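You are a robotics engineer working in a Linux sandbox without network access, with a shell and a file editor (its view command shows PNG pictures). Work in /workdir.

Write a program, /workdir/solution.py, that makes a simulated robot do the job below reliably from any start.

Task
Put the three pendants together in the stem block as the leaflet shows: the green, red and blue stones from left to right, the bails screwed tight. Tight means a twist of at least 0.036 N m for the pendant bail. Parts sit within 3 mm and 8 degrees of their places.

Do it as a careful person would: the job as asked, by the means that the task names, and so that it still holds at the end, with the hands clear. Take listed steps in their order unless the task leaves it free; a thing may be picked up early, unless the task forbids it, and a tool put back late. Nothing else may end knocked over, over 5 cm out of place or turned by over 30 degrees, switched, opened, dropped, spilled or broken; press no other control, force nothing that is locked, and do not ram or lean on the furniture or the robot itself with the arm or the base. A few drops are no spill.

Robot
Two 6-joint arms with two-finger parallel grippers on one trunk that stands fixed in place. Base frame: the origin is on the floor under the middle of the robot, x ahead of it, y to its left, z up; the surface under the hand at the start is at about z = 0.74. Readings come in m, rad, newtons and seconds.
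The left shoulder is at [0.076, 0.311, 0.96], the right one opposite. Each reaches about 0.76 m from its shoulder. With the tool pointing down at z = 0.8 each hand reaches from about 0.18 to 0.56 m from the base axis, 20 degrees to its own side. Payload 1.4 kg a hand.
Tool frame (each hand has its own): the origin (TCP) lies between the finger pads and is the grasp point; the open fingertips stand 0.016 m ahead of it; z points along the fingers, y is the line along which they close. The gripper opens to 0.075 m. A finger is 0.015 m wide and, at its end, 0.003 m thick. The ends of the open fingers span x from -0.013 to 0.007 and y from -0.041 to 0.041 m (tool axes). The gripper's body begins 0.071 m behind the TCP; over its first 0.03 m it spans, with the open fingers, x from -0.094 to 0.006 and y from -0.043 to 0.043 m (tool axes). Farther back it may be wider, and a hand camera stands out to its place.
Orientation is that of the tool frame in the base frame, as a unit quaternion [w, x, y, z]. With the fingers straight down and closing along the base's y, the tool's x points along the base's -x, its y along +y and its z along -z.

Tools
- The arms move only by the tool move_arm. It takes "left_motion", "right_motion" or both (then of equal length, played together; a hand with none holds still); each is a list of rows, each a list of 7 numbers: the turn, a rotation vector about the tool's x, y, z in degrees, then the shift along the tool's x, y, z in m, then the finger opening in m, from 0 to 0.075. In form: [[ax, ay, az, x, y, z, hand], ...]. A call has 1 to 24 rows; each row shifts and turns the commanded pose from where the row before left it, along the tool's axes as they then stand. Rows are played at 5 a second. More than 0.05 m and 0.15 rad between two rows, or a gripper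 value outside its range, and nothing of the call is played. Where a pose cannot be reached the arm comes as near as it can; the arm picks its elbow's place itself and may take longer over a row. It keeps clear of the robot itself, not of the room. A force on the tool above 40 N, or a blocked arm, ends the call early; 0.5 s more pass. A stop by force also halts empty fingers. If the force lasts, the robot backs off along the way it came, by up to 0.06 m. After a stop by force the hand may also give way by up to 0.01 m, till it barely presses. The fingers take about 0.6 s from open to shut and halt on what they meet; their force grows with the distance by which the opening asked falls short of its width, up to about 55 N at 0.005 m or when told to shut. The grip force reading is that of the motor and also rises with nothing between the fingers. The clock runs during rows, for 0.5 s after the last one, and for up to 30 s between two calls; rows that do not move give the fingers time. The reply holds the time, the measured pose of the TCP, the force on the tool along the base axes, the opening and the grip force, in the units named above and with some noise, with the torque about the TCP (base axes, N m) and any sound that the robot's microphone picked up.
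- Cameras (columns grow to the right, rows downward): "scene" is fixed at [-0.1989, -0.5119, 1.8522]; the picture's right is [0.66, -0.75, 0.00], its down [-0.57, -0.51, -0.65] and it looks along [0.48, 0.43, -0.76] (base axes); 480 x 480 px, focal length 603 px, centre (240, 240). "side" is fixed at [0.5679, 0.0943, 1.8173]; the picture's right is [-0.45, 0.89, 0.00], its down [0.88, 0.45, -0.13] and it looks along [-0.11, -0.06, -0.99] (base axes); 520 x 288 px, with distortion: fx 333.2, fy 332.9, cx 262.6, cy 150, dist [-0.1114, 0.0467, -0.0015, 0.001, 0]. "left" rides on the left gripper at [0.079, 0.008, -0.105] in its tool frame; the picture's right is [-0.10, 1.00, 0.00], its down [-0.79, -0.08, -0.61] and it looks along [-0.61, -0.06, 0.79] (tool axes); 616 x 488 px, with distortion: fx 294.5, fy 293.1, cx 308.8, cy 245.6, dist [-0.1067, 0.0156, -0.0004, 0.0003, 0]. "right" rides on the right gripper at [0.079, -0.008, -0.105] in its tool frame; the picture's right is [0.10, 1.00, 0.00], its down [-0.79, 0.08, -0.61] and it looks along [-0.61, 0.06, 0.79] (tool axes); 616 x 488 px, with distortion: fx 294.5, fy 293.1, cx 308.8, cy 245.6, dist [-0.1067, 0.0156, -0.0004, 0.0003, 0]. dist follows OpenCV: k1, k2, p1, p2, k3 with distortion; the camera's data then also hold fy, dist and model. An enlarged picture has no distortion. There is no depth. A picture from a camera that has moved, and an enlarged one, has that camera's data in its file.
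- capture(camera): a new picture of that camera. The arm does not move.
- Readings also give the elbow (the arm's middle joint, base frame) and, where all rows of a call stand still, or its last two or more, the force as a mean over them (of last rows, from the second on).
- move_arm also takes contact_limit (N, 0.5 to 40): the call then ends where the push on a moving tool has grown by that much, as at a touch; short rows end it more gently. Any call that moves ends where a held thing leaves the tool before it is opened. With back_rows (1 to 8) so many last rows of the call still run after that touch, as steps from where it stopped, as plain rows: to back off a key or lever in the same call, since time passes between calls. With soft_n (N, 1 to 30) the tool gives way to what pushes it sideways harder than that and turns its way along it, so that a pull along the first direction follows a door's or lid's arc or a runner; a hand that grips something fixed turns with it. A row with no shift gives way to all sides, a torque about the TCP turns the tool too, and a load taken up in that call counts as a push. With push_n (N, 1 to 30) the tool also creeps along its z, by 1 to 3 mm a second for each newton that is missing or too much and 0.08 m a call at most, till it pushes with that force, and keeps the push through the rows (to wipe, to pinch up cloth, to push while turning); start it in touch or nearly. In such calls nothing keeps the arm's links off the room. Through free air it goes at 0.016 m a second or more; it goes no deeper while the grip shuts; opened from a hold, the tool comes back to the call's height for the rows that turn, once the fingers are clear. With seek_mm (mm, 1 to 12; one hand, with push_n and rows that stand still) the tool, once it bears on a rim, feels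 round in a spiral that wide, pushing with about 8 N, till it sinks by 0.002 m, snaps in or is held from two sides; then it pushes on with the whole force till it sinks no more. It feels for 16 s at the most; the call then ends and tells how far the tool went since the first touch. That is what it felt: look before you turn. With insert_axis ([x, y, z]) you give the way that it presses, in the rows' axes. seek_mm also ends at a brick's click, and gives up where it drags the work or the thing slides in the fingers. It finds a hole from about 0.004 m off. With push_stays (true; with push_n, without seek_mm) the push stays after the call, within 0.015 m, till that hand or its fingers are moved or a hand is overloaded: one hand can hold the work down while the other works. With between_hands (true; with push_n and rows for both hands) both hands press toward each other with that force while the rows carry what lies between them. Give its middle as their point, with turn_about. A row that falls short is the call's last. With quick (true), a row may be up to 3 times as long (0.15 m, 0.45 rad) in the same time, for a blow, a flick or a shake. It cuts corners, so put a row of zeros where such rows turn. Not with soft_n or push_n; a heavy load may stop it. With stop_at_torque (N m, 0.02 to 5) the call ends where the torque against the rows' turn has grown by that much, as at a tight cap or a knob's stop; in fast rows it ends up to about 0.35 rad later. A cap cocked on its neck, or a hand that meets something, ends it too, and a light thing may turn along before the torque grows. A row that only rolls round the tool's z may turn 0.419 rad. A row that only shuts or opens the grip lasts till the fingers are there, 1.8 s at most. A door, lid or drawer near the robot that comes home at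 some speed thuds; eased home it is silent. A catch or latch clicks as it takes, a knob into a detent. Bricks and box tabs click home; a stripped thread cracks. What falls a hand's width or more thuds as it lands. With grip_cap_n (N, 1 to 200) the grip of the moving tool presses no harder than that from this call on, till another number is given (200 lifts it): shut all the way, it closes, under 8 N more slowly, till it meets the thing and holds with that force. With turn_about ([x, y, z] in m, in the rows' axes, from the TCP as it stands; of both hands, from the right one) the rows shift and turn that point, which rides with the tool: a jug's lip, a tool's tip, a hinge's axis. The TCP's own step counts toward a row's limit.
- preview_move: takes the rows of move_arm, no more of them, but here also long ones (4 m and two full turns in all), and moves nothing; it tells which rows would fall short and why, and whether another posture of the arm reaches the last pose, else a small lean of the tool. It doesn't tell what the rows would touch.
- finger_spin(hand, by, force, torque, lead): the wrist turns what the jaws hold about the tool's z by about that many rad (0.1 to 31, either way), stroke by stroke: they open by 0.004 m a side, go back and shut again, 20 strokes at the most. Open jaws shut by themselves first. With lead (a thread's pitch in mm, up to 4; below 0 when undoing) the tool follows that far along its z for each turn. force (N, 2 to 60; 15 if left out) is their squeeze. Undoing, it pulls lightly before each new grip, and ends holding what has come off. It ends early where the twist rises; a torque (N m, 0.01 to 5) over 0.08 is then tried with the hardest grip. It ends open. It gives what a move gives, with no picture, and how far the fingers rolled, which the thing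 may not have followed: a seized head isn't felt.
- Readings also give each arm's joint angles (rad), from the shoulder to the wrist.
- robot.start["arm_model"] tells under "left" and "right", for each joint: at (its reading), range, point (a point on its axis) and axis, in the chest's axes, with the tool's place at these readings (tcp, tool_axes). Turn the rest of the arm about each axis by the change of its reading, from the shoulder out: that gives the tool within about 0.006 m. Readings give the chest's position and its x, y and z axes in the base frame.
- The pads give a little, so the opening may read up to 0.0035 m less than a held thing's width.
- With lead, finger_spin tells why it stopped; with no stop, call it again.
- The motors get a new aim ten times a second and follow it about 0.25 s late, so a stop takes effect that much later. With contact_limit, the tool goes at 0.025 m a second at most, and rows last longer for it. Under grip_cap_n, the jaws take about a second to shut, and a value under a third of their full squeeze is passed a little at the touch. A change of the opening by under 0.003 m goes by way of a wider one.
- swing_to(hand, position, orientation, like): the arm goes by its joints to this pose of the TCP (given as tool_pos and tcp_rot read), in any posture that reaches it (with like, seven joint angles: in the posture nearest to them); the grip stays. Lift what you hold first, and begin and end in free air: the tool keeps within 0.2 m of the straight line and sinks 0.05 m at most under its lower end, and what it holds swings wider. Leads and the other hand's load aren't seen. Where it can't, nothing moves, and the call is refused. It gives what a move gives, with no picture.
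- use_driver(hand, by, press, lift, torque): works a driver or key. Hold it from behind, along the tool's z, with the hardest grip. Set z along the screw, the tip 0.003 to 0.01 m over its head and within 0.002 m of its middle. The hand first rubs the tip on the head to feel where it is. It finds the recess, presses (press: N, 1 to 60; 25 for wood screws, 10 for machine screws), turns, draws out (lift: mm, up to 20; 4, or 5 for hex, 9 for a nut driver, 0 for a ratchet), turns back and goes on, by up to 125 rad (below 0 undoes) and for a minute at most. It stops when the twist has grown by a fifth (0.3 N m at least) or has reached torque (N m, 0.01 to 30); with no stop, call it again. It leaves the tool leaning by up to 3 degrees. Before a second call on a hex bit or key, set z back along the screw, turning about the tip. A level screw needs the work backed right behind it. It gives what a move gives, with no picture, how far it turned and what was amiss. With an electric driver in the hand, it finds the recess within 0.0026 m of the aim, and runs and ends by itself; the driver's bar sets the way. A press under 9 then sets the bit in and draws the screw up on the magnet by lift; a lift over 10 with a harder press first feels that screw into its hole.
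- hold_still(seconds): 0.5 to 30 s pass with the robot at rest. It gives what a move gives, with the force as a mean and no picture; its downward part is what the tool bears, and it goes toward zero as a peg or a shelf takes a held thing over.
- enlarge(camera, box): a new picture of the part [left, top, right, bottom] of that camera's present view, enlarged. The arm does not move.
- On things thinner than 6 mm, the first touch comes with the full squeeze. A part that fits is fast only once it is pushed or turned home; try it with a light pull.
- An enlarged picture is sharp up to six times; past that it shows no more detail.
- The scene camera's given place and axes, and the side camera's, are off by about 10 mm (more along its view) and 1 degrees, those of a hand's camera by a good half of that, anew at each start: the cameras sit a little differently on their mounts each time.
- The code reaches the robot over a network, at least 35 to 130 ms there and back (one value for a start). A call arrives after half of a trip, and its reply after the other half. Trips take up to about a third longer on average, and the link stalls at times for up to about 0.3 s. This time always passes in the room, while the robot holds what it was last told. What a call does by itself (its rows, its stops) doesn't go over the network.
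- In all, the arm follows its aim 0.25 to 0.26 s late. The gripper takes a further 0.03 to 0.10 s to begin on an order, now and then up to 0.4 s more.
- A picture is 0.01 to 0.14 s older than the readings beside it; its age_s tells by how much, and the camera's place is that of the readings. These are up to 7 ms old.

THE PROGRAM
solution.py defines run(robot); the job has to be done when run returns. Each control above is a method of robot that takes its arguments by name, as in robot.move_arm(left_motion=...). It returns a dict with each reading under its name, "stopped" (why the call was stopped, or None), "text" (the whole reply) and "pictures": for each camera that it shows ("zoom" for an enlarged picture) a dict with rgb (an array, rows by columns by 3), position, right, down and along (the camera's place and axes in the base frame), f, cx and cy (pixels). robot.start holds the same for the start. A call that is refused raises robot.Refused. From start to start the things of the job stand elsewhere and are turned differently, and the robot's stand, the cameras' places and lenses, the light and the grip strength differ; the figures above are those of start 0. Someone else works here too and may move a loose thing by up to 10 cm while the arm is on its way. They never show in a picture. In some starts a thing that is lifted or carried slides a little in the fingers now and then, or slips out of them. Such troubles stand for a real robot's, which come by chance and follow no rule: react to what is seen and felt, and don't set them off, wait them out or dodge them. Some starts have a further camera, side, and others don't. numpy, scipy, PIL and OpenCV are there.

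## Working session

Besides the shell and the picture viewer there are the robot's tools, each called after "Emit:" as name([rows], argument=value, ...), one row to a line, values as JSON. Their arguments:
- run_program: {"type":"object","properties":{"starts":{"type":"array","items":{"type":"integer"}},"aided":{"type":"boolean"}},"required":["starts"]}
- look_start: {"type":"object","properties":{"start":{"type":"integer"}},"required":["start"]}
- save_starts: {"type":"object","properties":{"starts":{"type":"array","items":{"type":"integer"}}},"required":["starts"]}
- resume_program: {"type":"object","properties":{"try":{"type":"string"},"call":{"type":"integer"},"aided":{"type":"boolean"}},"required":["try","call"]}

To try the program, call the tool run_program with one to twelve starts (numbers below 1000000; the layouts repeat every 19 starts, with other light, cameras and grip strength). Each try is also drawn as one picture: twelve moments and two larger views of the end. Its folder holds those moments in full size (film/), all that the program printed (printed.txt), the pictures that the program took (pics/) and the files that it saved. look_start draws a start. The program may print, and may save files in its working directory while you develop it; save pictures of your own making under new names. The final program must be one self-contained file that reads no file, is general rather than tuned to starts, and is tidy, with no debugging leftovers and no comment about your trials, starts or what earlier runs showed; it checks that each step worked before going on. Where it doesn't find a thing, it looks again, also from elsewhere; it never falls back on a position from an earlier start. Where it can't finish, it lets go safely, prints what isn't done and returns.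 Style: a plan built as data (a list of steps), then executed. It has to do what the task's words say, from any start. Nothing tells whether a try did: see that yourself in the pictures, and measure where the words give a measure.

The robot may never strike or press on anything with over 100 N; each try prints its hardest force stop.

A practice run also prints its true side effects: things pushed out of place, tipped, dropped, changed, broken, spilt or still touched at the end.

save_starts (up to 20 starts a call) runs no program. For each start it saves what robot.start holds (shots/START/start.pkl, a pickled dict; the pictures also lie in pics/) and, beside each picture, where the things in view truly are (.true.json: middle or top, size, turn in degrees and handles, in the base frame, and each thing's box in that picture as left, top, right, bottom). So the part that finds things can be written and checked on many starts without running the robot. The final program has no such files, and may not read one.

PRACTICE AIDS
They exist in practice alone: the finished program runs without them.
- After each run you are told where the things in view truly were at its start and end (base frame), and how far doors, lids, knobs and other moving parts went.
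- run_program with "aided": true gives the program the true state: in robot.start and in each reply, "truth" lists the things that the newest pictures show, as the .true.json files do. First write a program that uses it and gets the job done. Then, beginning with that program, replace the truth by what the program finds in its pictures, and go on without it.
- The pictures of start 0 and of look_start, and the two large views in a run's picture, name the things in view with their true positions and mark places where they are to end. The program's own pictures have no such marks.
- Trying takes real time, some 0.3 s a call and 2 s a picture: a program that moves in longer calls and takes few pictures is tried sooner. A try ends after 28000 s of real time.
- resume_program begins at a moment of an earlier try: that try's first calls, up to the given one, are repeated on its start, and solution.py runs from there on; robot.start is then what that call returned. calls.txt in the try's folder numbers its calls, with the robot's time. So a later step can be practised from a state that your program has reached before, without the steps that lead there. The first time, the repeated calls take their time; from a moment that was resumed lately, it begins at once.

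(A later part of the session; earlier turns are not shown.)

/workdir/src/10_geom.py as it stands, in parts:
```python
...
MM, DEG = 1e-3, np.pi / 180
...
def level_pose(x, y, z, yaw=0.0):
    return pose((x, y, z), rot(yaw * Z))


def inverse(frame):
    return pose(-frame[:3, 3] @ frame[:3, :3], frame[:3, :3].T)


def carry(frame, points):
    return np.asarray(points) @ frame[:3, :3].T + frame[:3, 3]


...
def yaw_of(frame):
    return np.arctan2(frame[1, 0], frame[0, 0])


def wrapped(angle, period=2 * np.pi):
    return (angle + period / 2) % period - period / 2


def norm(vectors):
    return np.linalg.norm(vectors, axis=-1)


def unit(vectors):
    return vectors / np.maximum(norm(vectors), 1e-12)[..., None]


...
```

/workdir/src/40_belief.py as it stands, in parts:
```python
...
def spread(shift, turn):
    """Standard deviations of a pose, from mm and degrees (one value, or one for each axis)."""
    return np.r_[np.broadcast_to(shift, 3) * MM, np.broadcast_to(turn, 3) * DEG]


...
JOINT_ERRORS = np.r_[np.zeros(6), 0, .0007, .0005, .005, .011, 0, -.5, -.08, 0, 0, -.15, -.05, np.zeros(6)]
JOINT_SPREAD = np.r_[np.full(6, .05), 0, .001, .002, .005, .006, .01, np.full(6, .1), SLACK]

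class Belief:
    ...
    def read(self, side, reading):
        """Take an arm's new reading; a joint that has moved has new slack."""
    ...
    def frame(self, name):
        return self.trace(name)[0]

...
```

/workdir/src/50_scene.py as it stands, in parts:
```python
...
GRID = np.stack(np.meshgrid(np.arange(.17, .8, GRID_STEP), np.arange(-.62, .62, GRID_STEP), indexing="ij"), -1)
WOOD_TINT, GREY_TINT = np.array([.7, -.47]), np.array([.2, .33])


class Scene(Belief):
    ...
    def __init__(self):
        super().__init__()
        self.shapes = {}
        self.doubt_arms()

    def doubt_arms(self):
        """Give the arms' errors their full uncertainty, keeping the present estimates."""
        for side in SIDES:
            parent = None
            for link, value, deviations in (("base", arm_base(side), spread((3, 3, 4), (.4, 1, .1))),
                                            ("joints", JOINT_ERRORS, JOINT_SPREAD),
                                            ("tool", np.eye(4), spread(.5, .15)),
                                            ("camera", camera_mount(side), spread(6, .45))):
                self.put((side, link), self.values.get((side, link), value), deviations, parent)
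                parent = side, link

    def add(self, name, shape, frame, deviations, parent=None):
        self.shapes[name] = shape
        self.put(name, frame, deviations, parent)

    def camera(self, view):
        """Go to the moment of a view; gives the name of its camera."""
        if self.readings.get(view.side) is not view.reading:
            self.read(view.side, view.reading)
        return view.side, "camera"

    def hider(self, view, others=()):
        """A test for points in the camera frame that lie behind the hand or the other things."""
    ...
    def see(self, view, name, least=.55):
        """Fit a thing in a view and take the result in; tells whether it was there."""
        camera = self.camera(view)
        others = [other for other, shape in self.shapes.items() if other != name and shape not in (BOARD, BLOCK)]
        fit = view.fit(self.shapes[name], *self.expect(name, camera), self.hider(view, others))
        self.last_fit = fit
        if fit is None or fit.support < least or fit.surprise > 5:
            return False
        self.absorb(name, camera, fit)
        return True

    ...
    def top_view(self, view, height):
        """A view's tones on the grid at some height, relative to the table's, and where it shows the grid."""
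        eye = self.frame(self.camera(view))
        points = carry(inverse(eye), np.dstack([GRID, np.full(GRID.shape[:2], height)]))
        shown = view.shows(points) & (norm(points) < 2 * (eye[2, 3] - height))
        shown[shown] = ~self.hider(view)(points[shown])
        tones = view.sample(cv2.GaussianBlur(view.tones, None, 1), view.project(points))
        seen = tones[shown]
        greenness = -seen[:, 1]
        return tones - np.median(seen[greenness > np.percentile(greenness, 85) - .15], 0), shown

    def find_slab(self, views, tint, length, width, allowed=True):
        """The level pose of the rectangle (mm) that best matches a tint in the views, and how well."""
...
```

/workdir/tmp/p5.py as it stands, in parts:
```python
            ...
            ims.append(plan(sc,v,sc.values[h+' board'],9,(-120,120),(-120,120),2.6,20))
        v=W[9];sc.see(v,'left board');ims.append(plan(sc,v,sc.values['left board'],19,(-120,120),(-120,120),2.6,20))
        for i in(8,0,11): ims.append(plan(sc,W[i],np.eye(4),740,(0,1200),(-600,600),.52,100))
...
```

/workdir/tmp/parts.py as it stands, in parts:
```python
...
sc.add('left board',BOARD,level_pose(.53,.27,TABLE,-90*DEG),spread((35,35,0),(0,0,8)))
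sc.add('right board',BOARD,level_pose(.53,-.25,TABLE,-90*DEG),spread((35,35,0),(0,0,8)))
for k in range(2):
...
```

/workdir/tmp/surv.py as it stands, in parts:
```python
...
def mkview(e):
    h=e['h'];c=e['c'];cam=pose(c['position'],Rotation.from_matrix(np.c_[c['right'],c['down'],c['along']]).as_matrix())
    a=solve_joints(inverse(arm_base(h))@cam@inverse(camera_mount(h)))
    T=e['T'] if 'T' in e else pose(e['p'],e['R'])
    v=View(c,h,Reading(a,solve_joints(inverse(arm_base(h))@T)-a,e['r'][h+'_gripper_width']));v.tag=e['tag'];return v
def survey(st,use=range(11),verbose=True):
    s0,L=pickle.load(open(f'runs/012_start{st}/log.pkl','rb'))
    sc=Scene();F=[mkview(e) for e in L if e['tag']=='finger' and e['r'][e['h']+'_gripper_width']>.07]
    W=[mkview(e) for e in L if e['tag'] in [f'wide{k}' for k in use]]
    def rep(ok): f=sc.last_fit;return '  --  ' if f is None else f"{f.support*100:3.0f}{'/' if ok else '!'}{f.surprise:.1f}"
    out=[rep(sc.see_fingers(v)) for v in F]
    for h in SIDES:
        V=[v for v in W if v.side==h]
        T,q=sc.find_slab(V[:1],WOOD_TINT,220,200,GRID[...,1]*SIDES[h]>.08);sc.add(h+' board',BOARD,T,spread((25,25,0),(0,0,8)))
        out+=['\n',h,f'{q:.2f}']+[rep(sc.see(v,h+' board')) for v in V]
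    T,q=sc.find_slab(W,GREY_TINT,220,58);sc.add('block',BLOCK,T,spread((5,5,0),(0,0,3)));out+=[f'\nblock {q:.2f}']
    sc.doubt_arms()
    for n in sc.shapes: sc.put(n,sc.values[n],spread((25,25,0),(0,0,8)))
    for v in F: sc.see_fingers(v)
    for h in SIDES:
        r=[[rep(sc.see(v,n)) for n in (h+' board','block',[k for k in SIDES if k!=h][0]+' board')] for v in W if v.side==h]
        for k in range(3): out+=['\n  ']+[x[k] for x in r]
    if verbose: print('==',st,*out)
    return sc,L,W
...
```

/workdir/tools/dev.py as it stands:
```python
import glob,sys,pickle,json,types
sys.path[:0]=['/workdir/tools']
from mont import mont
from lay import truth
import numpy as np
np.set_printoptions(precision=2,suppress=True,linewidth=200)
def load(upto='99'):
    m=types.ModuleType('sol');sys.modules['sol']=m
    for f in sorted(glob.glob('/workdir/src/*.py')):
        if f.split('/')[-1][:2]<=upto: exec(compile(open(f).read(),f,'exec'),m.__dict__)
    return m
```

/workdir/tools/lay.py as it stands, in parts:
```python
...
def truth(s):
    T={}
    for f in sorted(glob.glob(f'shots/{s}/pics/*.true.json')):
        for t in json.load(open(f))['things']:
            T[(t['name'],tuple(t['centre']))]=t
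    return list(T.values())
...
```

View /workdir/tmp/m.png

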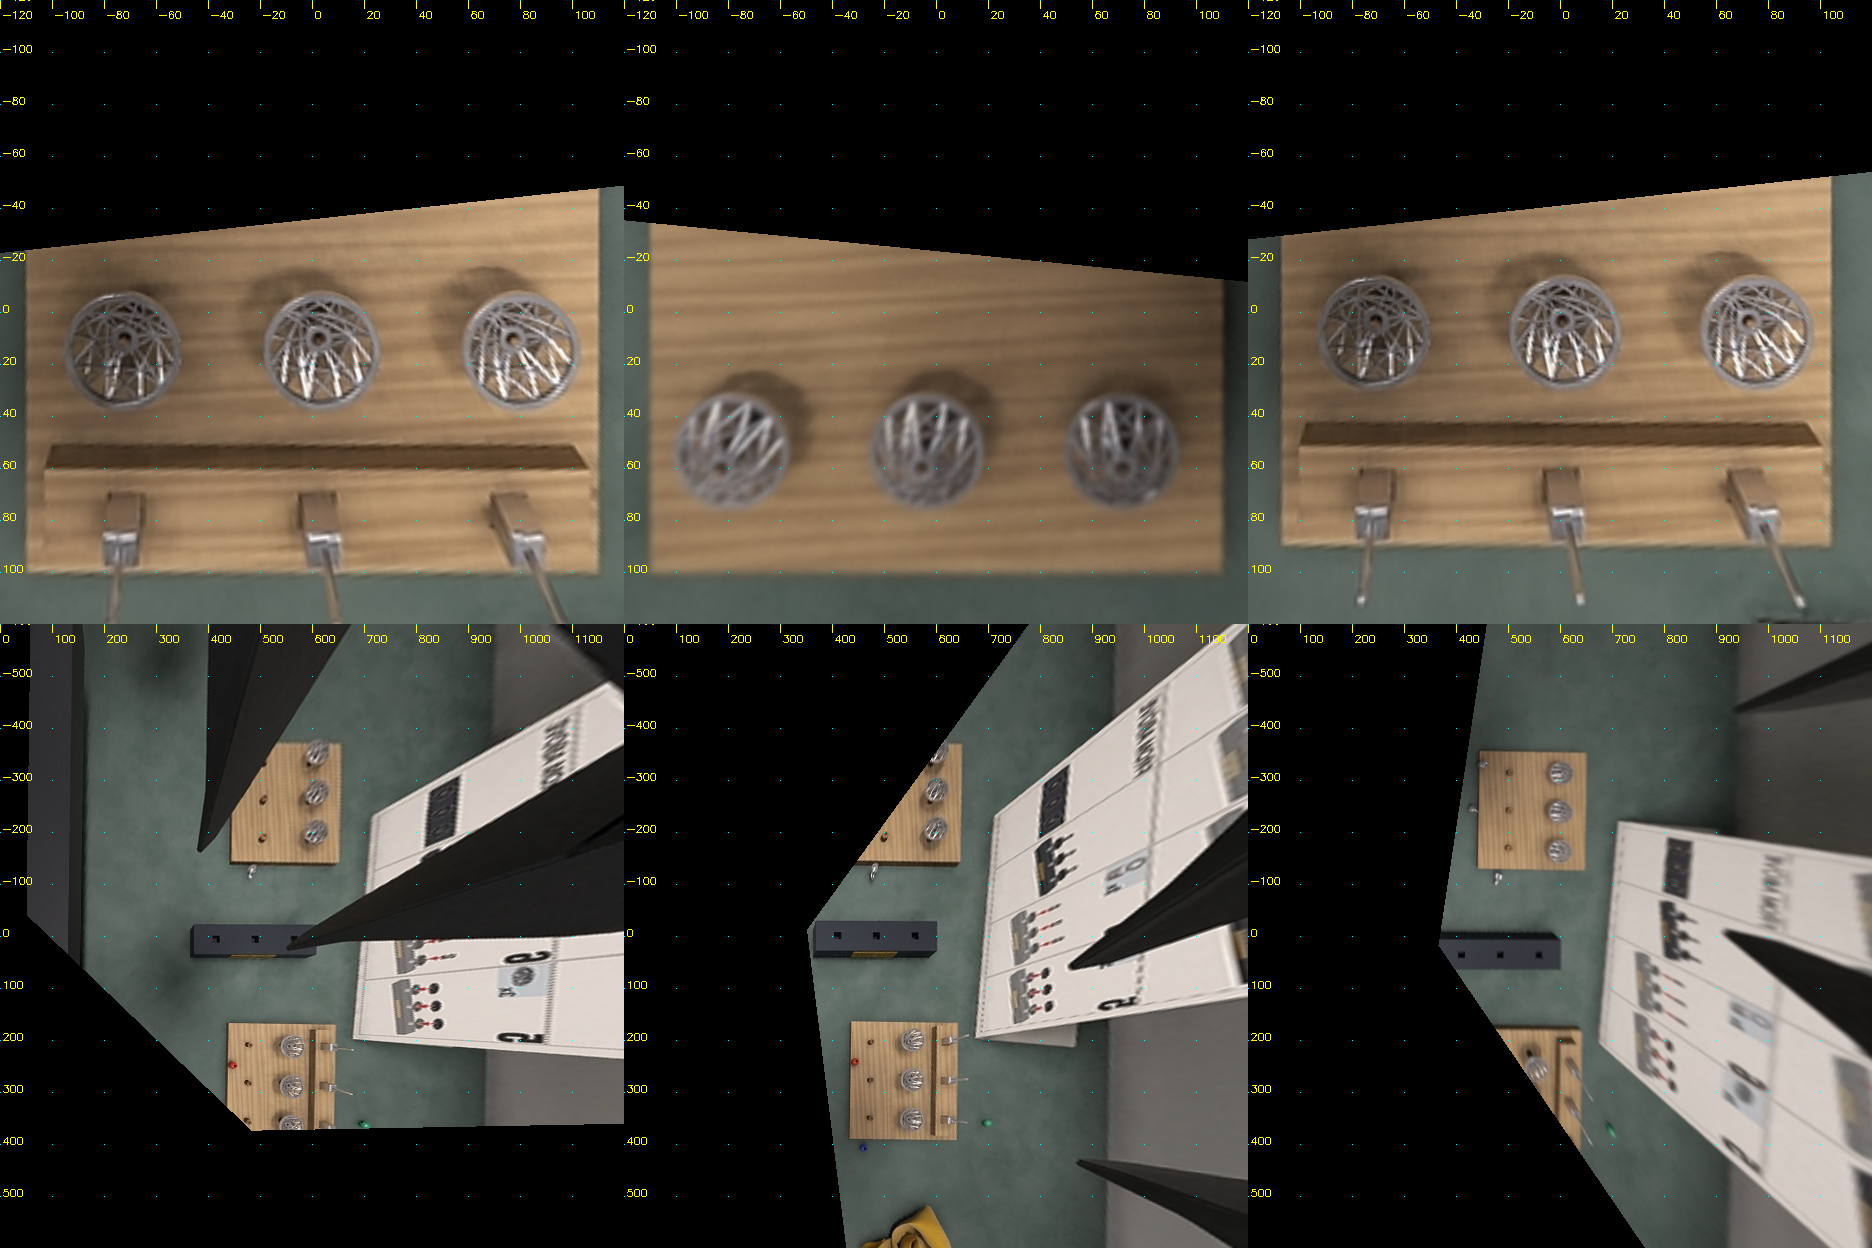

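```bash
cd /workdir && cat > src/20_shapes.py <<'EOF'

# ---------------------------------------------------------------- shapes (written in mm)

def box(length, width, bottom, top, x=0.0, y=0.0):
    corners = itertools.product((x - length / 2, x + length / 2), (y - width / 2, y + width / 2), (bottom, top))
    return np.array(list(corners)) * MM


def lathe(*profile, sides=40):
    """The points of a solid of revolution about z, from (radius, height) pairs."""
    angles = np.arange(sides) * 2 * np.pi / sides
    return np.array([(r * np.cos(a), r * np.sin(a), z) for r, z in profile for a in angles]) * MM


def arc(radius, angle, count, centre=0.0):
    return [(centre + radius * np.cos(a), radius * np.sin(a)) for a in np.linspace(-angle, angle, count) * DEG]


@dataclass(frozen=True, eq=False)
class Shape:
    solids: list            # convex pieces that make up the silhouette
    upper_marks: list = ()  # flat figures seen from +z
    lower_marks: list = ()  # flat figures seen from -z
    cue: tuple = None       # how the inside differs from the outside, in tones; None for any way
    fixtures: list = ()     # further pieces that are only in the hand's way


@dataclass(frozen=True, eq=False)
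class Kind:
    """A kind of part. Its frame is at its middle, with z as it points up in the pendant."""
    shape: Shape
    height: float
    width: float   # across the grip
    grip: float    # where it is held, above its middle
    seat: float    # where its middle ends up, above the table
    let_go: float  # from how far above its seat it may slide home by itself


def board(*fixtures):
    return Shape([box(220, 200, 0, 9)], [box(220, 200, 9, 9)], cue=(0, 1, -.5), fixtures=fixtures)


def dome(up):
    """A pierced dome with its hub up (1) or down (-1)."""
    outside = [lathe((r, up * z)) for r, z in ((20.6, -2.45), (18, -2.45), (4.75, 4.4))]
    inside = [lathe((r, up * z)) for r, z in ((20.6, -4.5), (18, -4.5), (4.75, 2.6))]
    return Shape([lathe((20.6, up * -4.5), (20.6, up * -2.45), (4.75, up * 4.4))], *(outside, inside)[::up])


TABLE = 0.74
SLOTS = (-70, 0, 70)
BOARDS = {"left": board(box(200, 30, 9, 21, y=65), *[box(10, 10, 9, 25, x, y) for x in SLOTS for y in (0, -65)]),
          "right": board(*[box(10, 10, 9, 33, x, 40) for x in SLOTS], *[box(14, 14, 9, 20, x, -45) for x in SLOTS])}
BLOCK = Shape([box(220, 55, 0, 20)], [box(220, 55, 20, 20)] + [box(13, 13, 20, 20, x) for x in SLOTS], cue=(-.2, 1, 1))
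BEAD = lathe(*arc(6.85, 65.5, 15))
STEM = Kind(Shape([np.r_[box(12.2, 12.2, -24.2, .2), box(10.6, 10.6, -25, 1)], lathe((1.5, 1), (1.5, 24.6), (.8, 25.4))]),
            *np.array([50, 12, -5, 33, 1]) * MM)
LOWER_DOME = Kind(dome(-1), *np.array([9, 40, 2.5, 38.5, 2]) * MM)
STONE = Kind(Shape([BEAD], [lathe((2.84, 6.23))], [lathe((2.84, -6.23))]), *np.array([12.5, 13, 0, 42.5, 4]) * MM)
UPPER_DOME = Kind(dome(1), *np.array([9, 40, -3.5, 47.5, 3]) * MM)
BAIL = Kind(Shape([lathe((6.4, -12), (6.4, -3.3), (3, .3)),
                   lathe(*arc(1.15, 90, 5, centre=5), sides=24)[:, [0, 2, 1]] + 6.1 * MM * Z]),
            *np.array([24, 12, -6, 64, 0]) * MM)

OPEN = 75 * MM
FINGER = [MM * np.array([(5.5, 0, 16), (-4.9, 0, 16), (5.5, 0, 2.2), (-17.3, 0, 2.3), (-1.5, 2.9, -49.5),
                         (-63.2, 2.95, -49.4), (5.9, 2, 16.7), (5.9, 3, 15.6), (6.1, 7.6, -11.3)]),
          MM * np.array([(6.1, 7.6, -11.3), (6.3, 23.4, -49.5), (4, 4.9, -49.5), (-50, 23.4, -49.5)])]
HAND_BODY = box(108, 136, -100, -50, x=-42)


def finger_solids(opening):
    return [(piece + opening / 2 * Y) * (1, sign, 1) for sign in (1, -1) for piece in FINGER]

EOF
python - <<'EOF'
s=open('src/40_belief.py').read()
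s=s.replace("JOINT_SPREAD = np.r_[np.full(6, .05), 0,","JOINT_SPREAD = np.r_[.012, .02, .02, .07, .05, .05, 0,")
open('src/40_belief.py','w').write(s)
s=open('src/50_scene.py').read()
s=s.replace("spread((3, 3, 4), (.4, 1, .1))","spread((14, 8, 4), (.4, 1, .1))").replace("shape not in (BOARD, BLOCK)","shape.cue is None")
s=s.replace('''np.array([.2, .33])
''','''np.array([.2, .33])
STONE_TINTS = {"green": np.array([-1.3, -.45]), "red": np.array([2.2, -.25]), "blue": np.array([-.1, 1.7])}
''')
s=s.rstrip()+'''

    def blobs(self, view):
        """Unknown things in a view that are neither table nor wood: (colour or "metal", place, area)."""
        eye = self.frame(self.camera(view))
        pixels = np.stack(np.meshgrid(*[np.arange(0, n, 2.0) for n in view.size]), -1)
        rays = view.rays(pixels)
        falls = -rays @ eye[2, :3]
        points = rays * ((eye[2, 3] - TABLE - .01) / np.maximum(falls, 1e-3))[..., None]
        places = carry(eye, points)
        shown = (falls > .45 * norm(rays)) & ((places[..., :2] > GRID[0, 0]) & (places[..., :2] < GRID[-1, -1])).all(-1)
        tones = cv2.GaussianBlur(view.tones, None, max(.8, .6 * MM * view.focal / (eye[2, 3] - TABLE)))[::2, ::2]
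        known = [name for name, shape in self.shapes.items() if not shape.fixtures]
        shown[shown] = ~self.hider(view, known)(2 * points[shown])
        tints = tones[..., 1:] - self.table_tints[view.side]
        off_ground = tints - np.clip(tints @ WOOD_TINT / (WOOD_TINT @ WOOD_TINT), 0, 1.4)[..., None] * WOOD_TINT
        masks = {colour: (norm(tints - tint) < .6 * norm(tint)) | ((unit(tints) @ unit(tint) > .93) & (norm(tints) > norm(tint)))
                 for colour, tint in STONE_TINTS.items()}
        masks = {colour: mask & (norm(off_ground) > .45) for colour, mask in masks.items()}
        stones = cv2.dilate(np.any(list(masks.values()), 0).astype(np.uint8), np.ones((7, 7))) > 0
        masks["metal"] = (off_ground @ unit(GREY_TINT) > .17) & ~stones
        areas = (2 * points[..., 2] / view.focal) ** 2 / norm(rays)
        found = []
        for label, mask in masks.items():
            count, numbers = cv2.connectedComponents(cv2.dilate((mask & shown).astype(np.uint8), np.ones((3, 3))))
            for number in range(1, count):
                blob = (numbers == number) & mask & shown
                if 25 * MM ** 2 < areas[blob].sum() < 1600 * MM ** 2:
                    found.append((label, places[blob].mean(0), areas[blob].sum()))
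        return found

'''
s=s.replace('''        seen = tones[shown]
        greenness = -seen[:, 1]
        return tones - np.median(seen[greenness > np.percentile(greenness, 85) - .15], 0), shown
''','''        seen = tones[shown]
        table = np.median(seen[seen[:, 1] < np.percentile(seen[:, 1], 15) + .15], 0)
        self.table_tints.setdefault(view.side, table[1:])
        return tones - table, shown
''').replace("self.shapes = {}\n","self.shapes, self.table_tints = {}, {}\n")
open('src/50_scene.py','w').write(s)
EOF
sed -i 's/,BOARD,T/,BOARDS[h],T/' tmp/surv.py
cat > tmp/p6.py <<'EOF'
import sys;sys.path.insert(0,'tmp')
from surv import *
for st in map(int,sys.argv[1:]):
    sc,L,W=survey(st,verbose=False);T=truth(st);b=[t for t in T if 'block' in t['name']][0]
    G=sc.values['block'];G=G@level_pose(0,0,0,np.pi*(abs(wrapped(yaw_of(G)-b['yaw']*DEG))>1))@inverse(level_pose(*b['centre'][:2],TABLE,b['yaw']*DEG))
    for x in SLOTS:
        sc.add(f'c{x}',LOWER_DOME.shape,level_pose(x*MM,0,.0256),spread(1,1),'left board');sc.add(f's{x}',STEM.shape,level_pose(x*MM,.065,.034),spread(1,1),'left board');sc.add(f'd{x}',UPPER_DOME.shape,level_pose(x*MM,.0405,.027),spread(1,1),'right board')
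    TT=[(t['name'].split()[0].replace('pendant','metal'),carry(G,t['centre'])) for t in T if 'bail' in t['name'] or 'bead' in t['name']]
    hits=[[] for _ in TT];fp=[];t=time.time()
    for e in L:
        if e['tag']=='finger': continue
        v=mkview(e);k=e['tag'][0]
        for lab,p,a in sc.blobs(v):
            m=[i for i,(l,q) in enumerate(TT) if l==lab and norm(p-q)<.02]
            if m: hits[m[0]].append(f'{k}{a*1e6:.0f}')
            elif p[0]<.73: fp.append(f"{e['h'][0]}{e['tag']}:{lab[0]}({p[0]:.2f},{p[1]:.2f}){a*1e6:.0f}")
    print('==',st,G[:2,3]*1e3,round(yaw_of(G)/DEG,1),round(time.time()-t,1))
    for (l,q),h in zip(TT,hits): print(' ',l,q,*h[:14])
    print('  FP',len(fp),*fp[:14])
EOF
python tmp/p6.py 0 4 6 10
```

```text
== 0 [-4.19  4.96] -0.7 5.9
  green [0.45 0.3  0.76] w108 t119 w94 w101 w124 w111 w85 t117 w110 t117 t94 w75
  red [0.43 0.22 0.76] w146 t146 t145 w149 w148 w151 w148 w144 t144 t143 w140 t140 w110 t132
  blue [0.58 0.21 0.76] w111 t127 w119 w104 w127 w122 t122 w92 w129 t126 w130 t128 t128 w125
  metal [ 0.47 -0.24  0.76] w150 w172 t160 t139 w187 w70 w186 w192 w207 w167 t148 t120 w165 t152
  metal [ 0.4  -0.27  0.75] w187 t184 w83 t51 w282 t92 w195 w240 w251 w237 w290 t241 w233 t215
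  metal [ 0.46 -0.39  0.75] w166 t72 w183 t165 t166 w185 w127 w193 w175 w188 t159 t152
  FP 16 ltile0:m(0.51,0.10)203 ltile0:r(0.55,0.58)31 lwide2:m(0.71,0.23)283 ltile4:m(0.47,-0.26)134 ltile4:m(0.47,-0.26)133 lwide5:m(0.47,-0.26)183 lwide5:m(0.70,0.04)1261 lwide7:m(0.47,-0.26)127 lwide8:m(0.48,-0.26)103 ltile8:m(0.71,0.23)224 ltile9:m(0.51,0.08)1546 ltile10:m(0.67,-0.10)794 rwide2:m(0.66,-0.19)32 rtile4:m(0.48,-0.25)42
== 4 [-0.13 -4.14] 0.9 5.5
  green [0.47 0.08 0.75] w156 t144 w50 w144 w148 t144 w151 w147 w140 t145 w153 t148 t145 w143
  red [0.68 0.31 0.75] w143 t148 w139 w134 w144 t139 w120 w137 t112 w152 t141 w141 t133
  blue [0.58 0.13 0.75] w122 t143 t136 w140 w121 w61 w129 t140 t139 w142 w146 w137 t142 w142
  metal [ 0.41 -0.25  0.75] w399 t336 w226 w228 t103 w350 t124 w360 w420 w379 w389 w458 t377 t192
  metal [ 0.4  -0.25  0.75]
  metal [ 0.4  -0.36  0.75] w144 t84 w148 w123 w143 w181 t146 t152
  FP 4 lwide7:m(0.70,-0.12)231 lwide8:m(0.72,-0.14)809 ltile9:m(0.60,-0.03)1354 ltile10:m(0.69,-0.08)89
== 6 [-0.83 -1.27] 0.2 5.3
  green [0.39 0.34 0.75] w26 w153 w149 w139 w159 t146 t106 w179 t148
  red [0.45 0.01 0.75] w152 t135 w132 w150 t140 w137 w141 w148 t135 w137 t137 t94 w144 t135
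  blue [0.45 0.37 0.76] w137 t132 t132 w133 w134 w133 w122 t134 t134 w82 t121
  metal [ 0.42 -0.17  0.75] w106 t115 t123 w111 w120 t122 w112 w136 t116 w124 t124 w98 w119 w126
  metal [ 0.42 -0.28  0.75] w103 t120 w119 w151 w148 w118 w128 w156 w150 t134
  metal [ 0.57 -0.38  0.75] w132 t136 t134 w119 w147 w139 w133 t148 t128 w174 t155 t107
  FP 14 lwide0:r(0.55,0.58)71 ltile0:r(0.55,0.59)69 lwide2:r(0.47,0.19)36 lwide3:m(0.55,0.52)31 lwide7:m(0.67,-0.13)229 ltile7:r(0.55,0.58)31 lwide8:r(0.49,-0.25)42 lwide8:m(0.67,-0.10)458 lwide10:r(0.49,-0.18)26 ltile10:m(0.67,-0.11)578 rwide1:m(0.61,-0.09)1568 rwide2:r(0.49,-0.18)25 rwide10:r(0.47,0.19)36 rtile10:m(0.66,0.11)503
== 10 [3.12 2.15] 0.2 5.4
  green [0.54 0.07 0.75] w128 t126 w113 w99 t118 t110 w142 w117 w77 w81 t105 t106 w121 t137
  red [0.45 0.37 0.76] w136 t140 w146 w148 w142 w134 w127 t144 t127 w78 t131
  blue [ 0.44 -0.    0.75] w153 t137 w140 w141 t128 t139 w155 w154 w145 t135 w152 t140 w137 t132
  metal [ 0.56 -0.11  0.75] w270 t236 w188 w257 t68 t250 w291 w77 w234 w295 w257 t230 t210 w285
  metal [ 0.5  -0.31  0.76] w86 w206 t165 w203 w123 w218 w113 w192 t155 w179 t138 w86
  metal [ 0.45 -0.38  0.75] w179 t176 w280 t234 t227 w233 w256 w259 w234 w289 t246 t237
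  FP 8 lwide2:m(0.69,0.24)1073 lwide3:m(0.53,0.52)51 lwide3:m(0.68,0.24)359 lwide3:m(0.68,0.19)376 lwide4:m(0.50,-0.32)140 ltile4:m(0.51,-0.32)130 ltile4:m(0.51,-0.32)104 ltile9:m(0.52,0.10)920
```

```bash
cd /workdir && ls src tools tmp runs && cat src/10_geom.py src/20_shapes.py
```

```text
runs:
002_start0
003_start2
005_start2
005_start8
005_start9
006_start9
007_start9
008_start9
009_start2
009_start8
009_start9
010_start8
010_start9
011_start8
012_start0
012_start10
012_start13
012_start2
012_start4
012_start5
012_start6
012_start8

src:
10_geom.py
20_shapes.py
30_vision.py
40_belief.py
50_scene.py

tmp:
cal.py
cal2.py
collect.py
fing.py
fing2.py
k.py
m.png
m2.png
mounts.pkl
p2.py
p3.py
p4.py
p5.py
p6.py
parts.py
poses.pkl
poses.py
sfm.py
surv.py
tones.py
v.py
zc.py

tools:
dev.py
lay.py
mont.py
import itertools
import time
from dataclasses import dataclass

import cv2
import numpy as np
from scipy.ndimage import gaussian_filter1d
from scipy.spatial.transform import Rotation

MM, DEG = 1e-3, np.pi / 180
X, Y, Z = np.eye(3)
RANDOM = np.random.default_rng(0)


class Trouble(Exception):
    """A step did not work out."""


# ---------------------------------------------------------------- poses

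def rot(vector):
    return cv2.Rodrigues(np.asarray(vector, float))[0]


def rotvec(matrix):
    return Rotation.from_matrix(matrix).as_rotvec()


def pose(place=(0, 0, 0), axes=np.eye(3)):
    result = np.eye(4)
    result[:3, :3], result[:3, 3] = axes, place
    return result


def level_pose(x, y, z, yaw=0.0):
    return pose((x, y, z), rot(yaw * Z))


def inverse(frame):
    return pose(-frame[:3, 3] @ frame[:3, :3], frame[:3, :3].T)


def carry(frame, points):
    return np.asarray(points) @ frame[:3, :3].T + frame[:3, 3]


def nudged(frame, step):
    """The frame shifted by step[:3] and turned about its own origin by step[3:]."""
    return pose(frame[:3, 3] + step[:3], rot(step[3:]) @ frame[:3, :3])


def gap(goal, frame):
    """The step that nudges the frame onto the goal."""
    return np.r_[goal[:3, 3] - frame[:3, 3], rotvec(goal[:3, :3] @ frame[:3, :3].T)]


def raised(frame, height):
    return pose(height * Z) @ frame


def yaw_of(frame):
    return np.arctan2(frame[1, 0], frame[0, 0])


def wrapped(angle, period=2 * np.pi):
    return (angle + period / 2) % period - period / 2


def norm(vectors):
    return np.linalg.norm(vectors, axis=-1)


def unit(vectors):
    return vectors / np.maximum(norm(vectors), 1e-12)[..., None]


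def cross_matrix(v):
    return np.array([[0, -v[2], v[1]], [v[2], 0, -v[0]], [-v[1], v[0], 0]])


# ---------------------------------------------------------------- arm kinematics

SIDES = {"left": 1, "right": -1}
DOWN = np.diag([-1.0, 1.0, -1.0])
AXES = np.array([Z, Y, Y, Y, X, Z])
LINKS = np.array([[.02, 0, 0], [0, 0, .264], [.245, 0, .06], [0, 0, -.074], [0, 0, 0], [-.044, 0, -.1663]])
LOWEST = np.array([-2.0, -1.536, -1.536, -3.107, -1.536, -2.06])
HIGHEST = np.array([2.0, 2.06, 1.48, -.035, 1.536, 2.06])
MASSES = [(1, 1.47, (0, 0, .13)), (2, .98, (.12, 0, .055)), (3, .47, (0, 0, -.055)),
          (4, .4, (0, 0, 0)), (5, .9, (0, 0, -.08))]


def chain(joints):
    """The tool's pose in the arm's base, and each joint's origin and axes."""
    place, axes, origins, turns = np.zeros(3), np.eye(3), [], []
    for axis, link, angle in zip(AXES, LINKS, joints):
        axes = axes @ rot(axis * angle)
        origins.append(place)
        turns.append(axes)
        place = place + axes @ link
    return pose(place, axes @ DOWN), np.array(origins), np.array(turns)


def solve_joints(tool):
    """The joint angles for a tool pose in the arm's base; None beyond the arm's length."""
    hand = tool[:3, :3] @ DOWN
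    wrist = tool[:3, 3] - hand @ LINKS[5]
    swing = np.arctan2(wrist[1], wrist[0])
    back = rot(-swing * Z)
    hand = back @ hand
    pitch = np.arctan2(hand[0, 2], hand[2, 2])
    out, _, up = back @ wrist - rot(pitch * Y) @ LINKS[3] - LINKS[0]
    span, upper, fore = np.hypot(out, up), LINKS[1, 2], np.hypot(LINKS[2, 0], LINKS[2, 2])
    if not .05 < span < upper + fore:
        return None
    shoulder = np.arctan2(out, up) - np.arccos((upper ** 2 + span ** 2 - fore ** 2) / (2 * upper * span))
    elbow = np.arccos((span ** 2 - upper ** 2 - fore ** 2) / (2 * upper * fore)) - np.arctan2(LINKS[2, 0], LINKS[2, 2])
    return np.array([swing, shoulder, elbow, pitch - shoulder - elbow,
                     -np.arcsin(np.clip(hand[1, 2], -1, 1)), np.arctan2(hand[1, 0], hand[1, 1])])


def gravity_torques(joints):
    _, origins, turns = chain(joints)
    axes = np.einsum("jab,jb->ja", turns, AXES)
    torques = np.zeros(6)
    for j, mass, centre in MASSES:
        levers = origins[j] + turns[j] @ centre - origins[:j + 1]
        torques[:j + 1] += 9.81 * mass * (levers[:, 0] * axes[:j + 1, 1] - levers[:, 1] * axes[:j + 1, 0])
    return torques


def hand_axes(heading, tilt=0.0, lean=0.0, roll=0.0):
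    """Tool axes: fingers down, then tilted towards the heading, leant sideways and rolled."""
    return rot(heading * Z) @ rot(-tilt * Y) @ rot(lean * X) @ rot(roll * Z) @ DOWN


# ---------------------------------------------------------------- shapes (written in mm)

def box(length, width, bottom, top, x=0.0, y=0.0):
    corners = itertools.product((x - length / 2, x + length / 2), (y - width / 2, y + width / 2), (bottom, top))
    return np.array(list(corners)) * MM


def lathe(*profile, sides=40):
    """The points of a solid of revolution about z, from (radius, height) pairs."""
    angles = np.arange(sides) * 2 * np.pi / sides
    return np.array([(r * np.cos(a), r * np.sin(a), z) for r, z in profile for a in angles]) * MM


def arc(radius, angle, count, centre=0.0):
    return [(centre + radius * np.cos(a), radius * np.sin(a)) for a in np.linspace(-angle, angle, count) * DEG]


@dataclass(frozen=True, eq=False)
class Shape:
    solids: list            # convex pieces that make up the silhouette
    upper_marks: list = ()  # flat figures seen from +z
    lower_marks: list = ()  # flat figures seen from -z
    cue: tuple = None       # how the inside differs from the outside, in tones; None for any way
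    fixtures: list = ()     # further pieces that are only in the hand's way


@dataclass(frozen=True, eq=False)
class Kind:
    """A kind of part. Its frame is at its middle, with z as it points up in the pendant."""
    shape: Shape
    height: float
    width: float   # across the grip
    grip: float    # where it is held, above its middle
    seat: float    # where its middle ends up, above the table
    let_go: float  # from how far above its seat it may slide home by itself


def board(*fixtures):
    return Shape([box(220, 200, 0, 9)], [box(220, 200, 9, 9)], cue=(0, 1, -.5), fixtures=fixtures)


def dome(up):
    """A pierced dome with its hub up (1) or down (-1)."""
    outside = [lathe((r, up * z)) for r, z in ((20.6, -2.45), (18, -2.45), (4.75, 4.4))]
    inside = [lathe((r, up * z)) for r, z in ((20.6, -4.5), (18, -4.5), (4.75, 2.6))]
    return Shape([lathe((20.6, up * -4.5), (20.6, up * -2.45), (4.75, up * 4.4))], *(outside, inside)[::up])


TABLE = 0.74
SLOTS = (-70, 0, 70)
BOARDS = {"left": board(box(200, 30, 9, 21, y=65), *[box(10, 10, 9, 25, x, y) for x in SLOTS for y in (0, -65)]),
          "right": board(*[box(10, 10, 9, 33, x, 40) for x in SLOTS], *[box(14, 14, 9, 20, x, -45) for x in SLOTS])}
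BLOCK = Shape([box(220, 55, 0, 20)], [box(220, 55, 20, 20)] + [box(13, 13, 20, 20, x) for x in SLOTS], cue=(-.2, 1, 1))
BEAD = lathe(*arc(6.85, 65.5, 15))
STEM = Kind(Shape([np.r_[box(12.2, 12.2, -24.2, .2), box(10.6, 10.6, -25, 1)], lathe((1.5, 1), (1.5, 24.6), (.8, 25.4))]),
            *np.array([50, 12, -5, 33, 1]) * MM)
LOWER_DOME = Kind(dome(-1), *np.array([9, 40, 2.5, 38.5, 2]) * MM)
STONE = Kind(Shape([BEAD], [lathe((2.84, 6.23))], [lathe((2.84, -6.23))]), *np.array([12.5, 13, 0, 42.5, 4]) * MM)
UPPER_DOME = Kind(dome(1), *np.array([9, 40, -3.5, 47.5, 3]) * MM)
BAIL = Kind(Shape([lathe((6.4, -12), (6.4, -3.3), (3, .3)),
                   lathe(*arc(1.15, 90, 5, centre=5), sides=24)[:, [0, 2, 1]] + 6.1 * MM * Z]),
            *np.array([24, 12, -6, 64, 0]) * MM)

OPEN = 75 * MM
FINGER = [MM * np.array([(5.5, 0, 16), (-4.9, 0, 16), (5.5, 0, 2.2), (-17.3, 0, 2.3), (-1.5, 2.9, -49.5),
                         (-63.2, 2.95, -49.4), (5.9, 2, 16.7), (5.9, 3, 15.6), (6.1, 7.6, -11.3)]),
          MM * np.array([(6.1, 7.6, -11.3), (6.3, 23.4, -49.5), (4, 4.9, -49.5), (-50, 23.4, -49.5)])]
HAND_BODY = box(108, 136, -100, -50, x=-42)


def finger_solids(opening):
    return [(piece + opening / 2 * Y) * (1, sign, 1) for sign in (1, -1) for piece in FINGER]
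```

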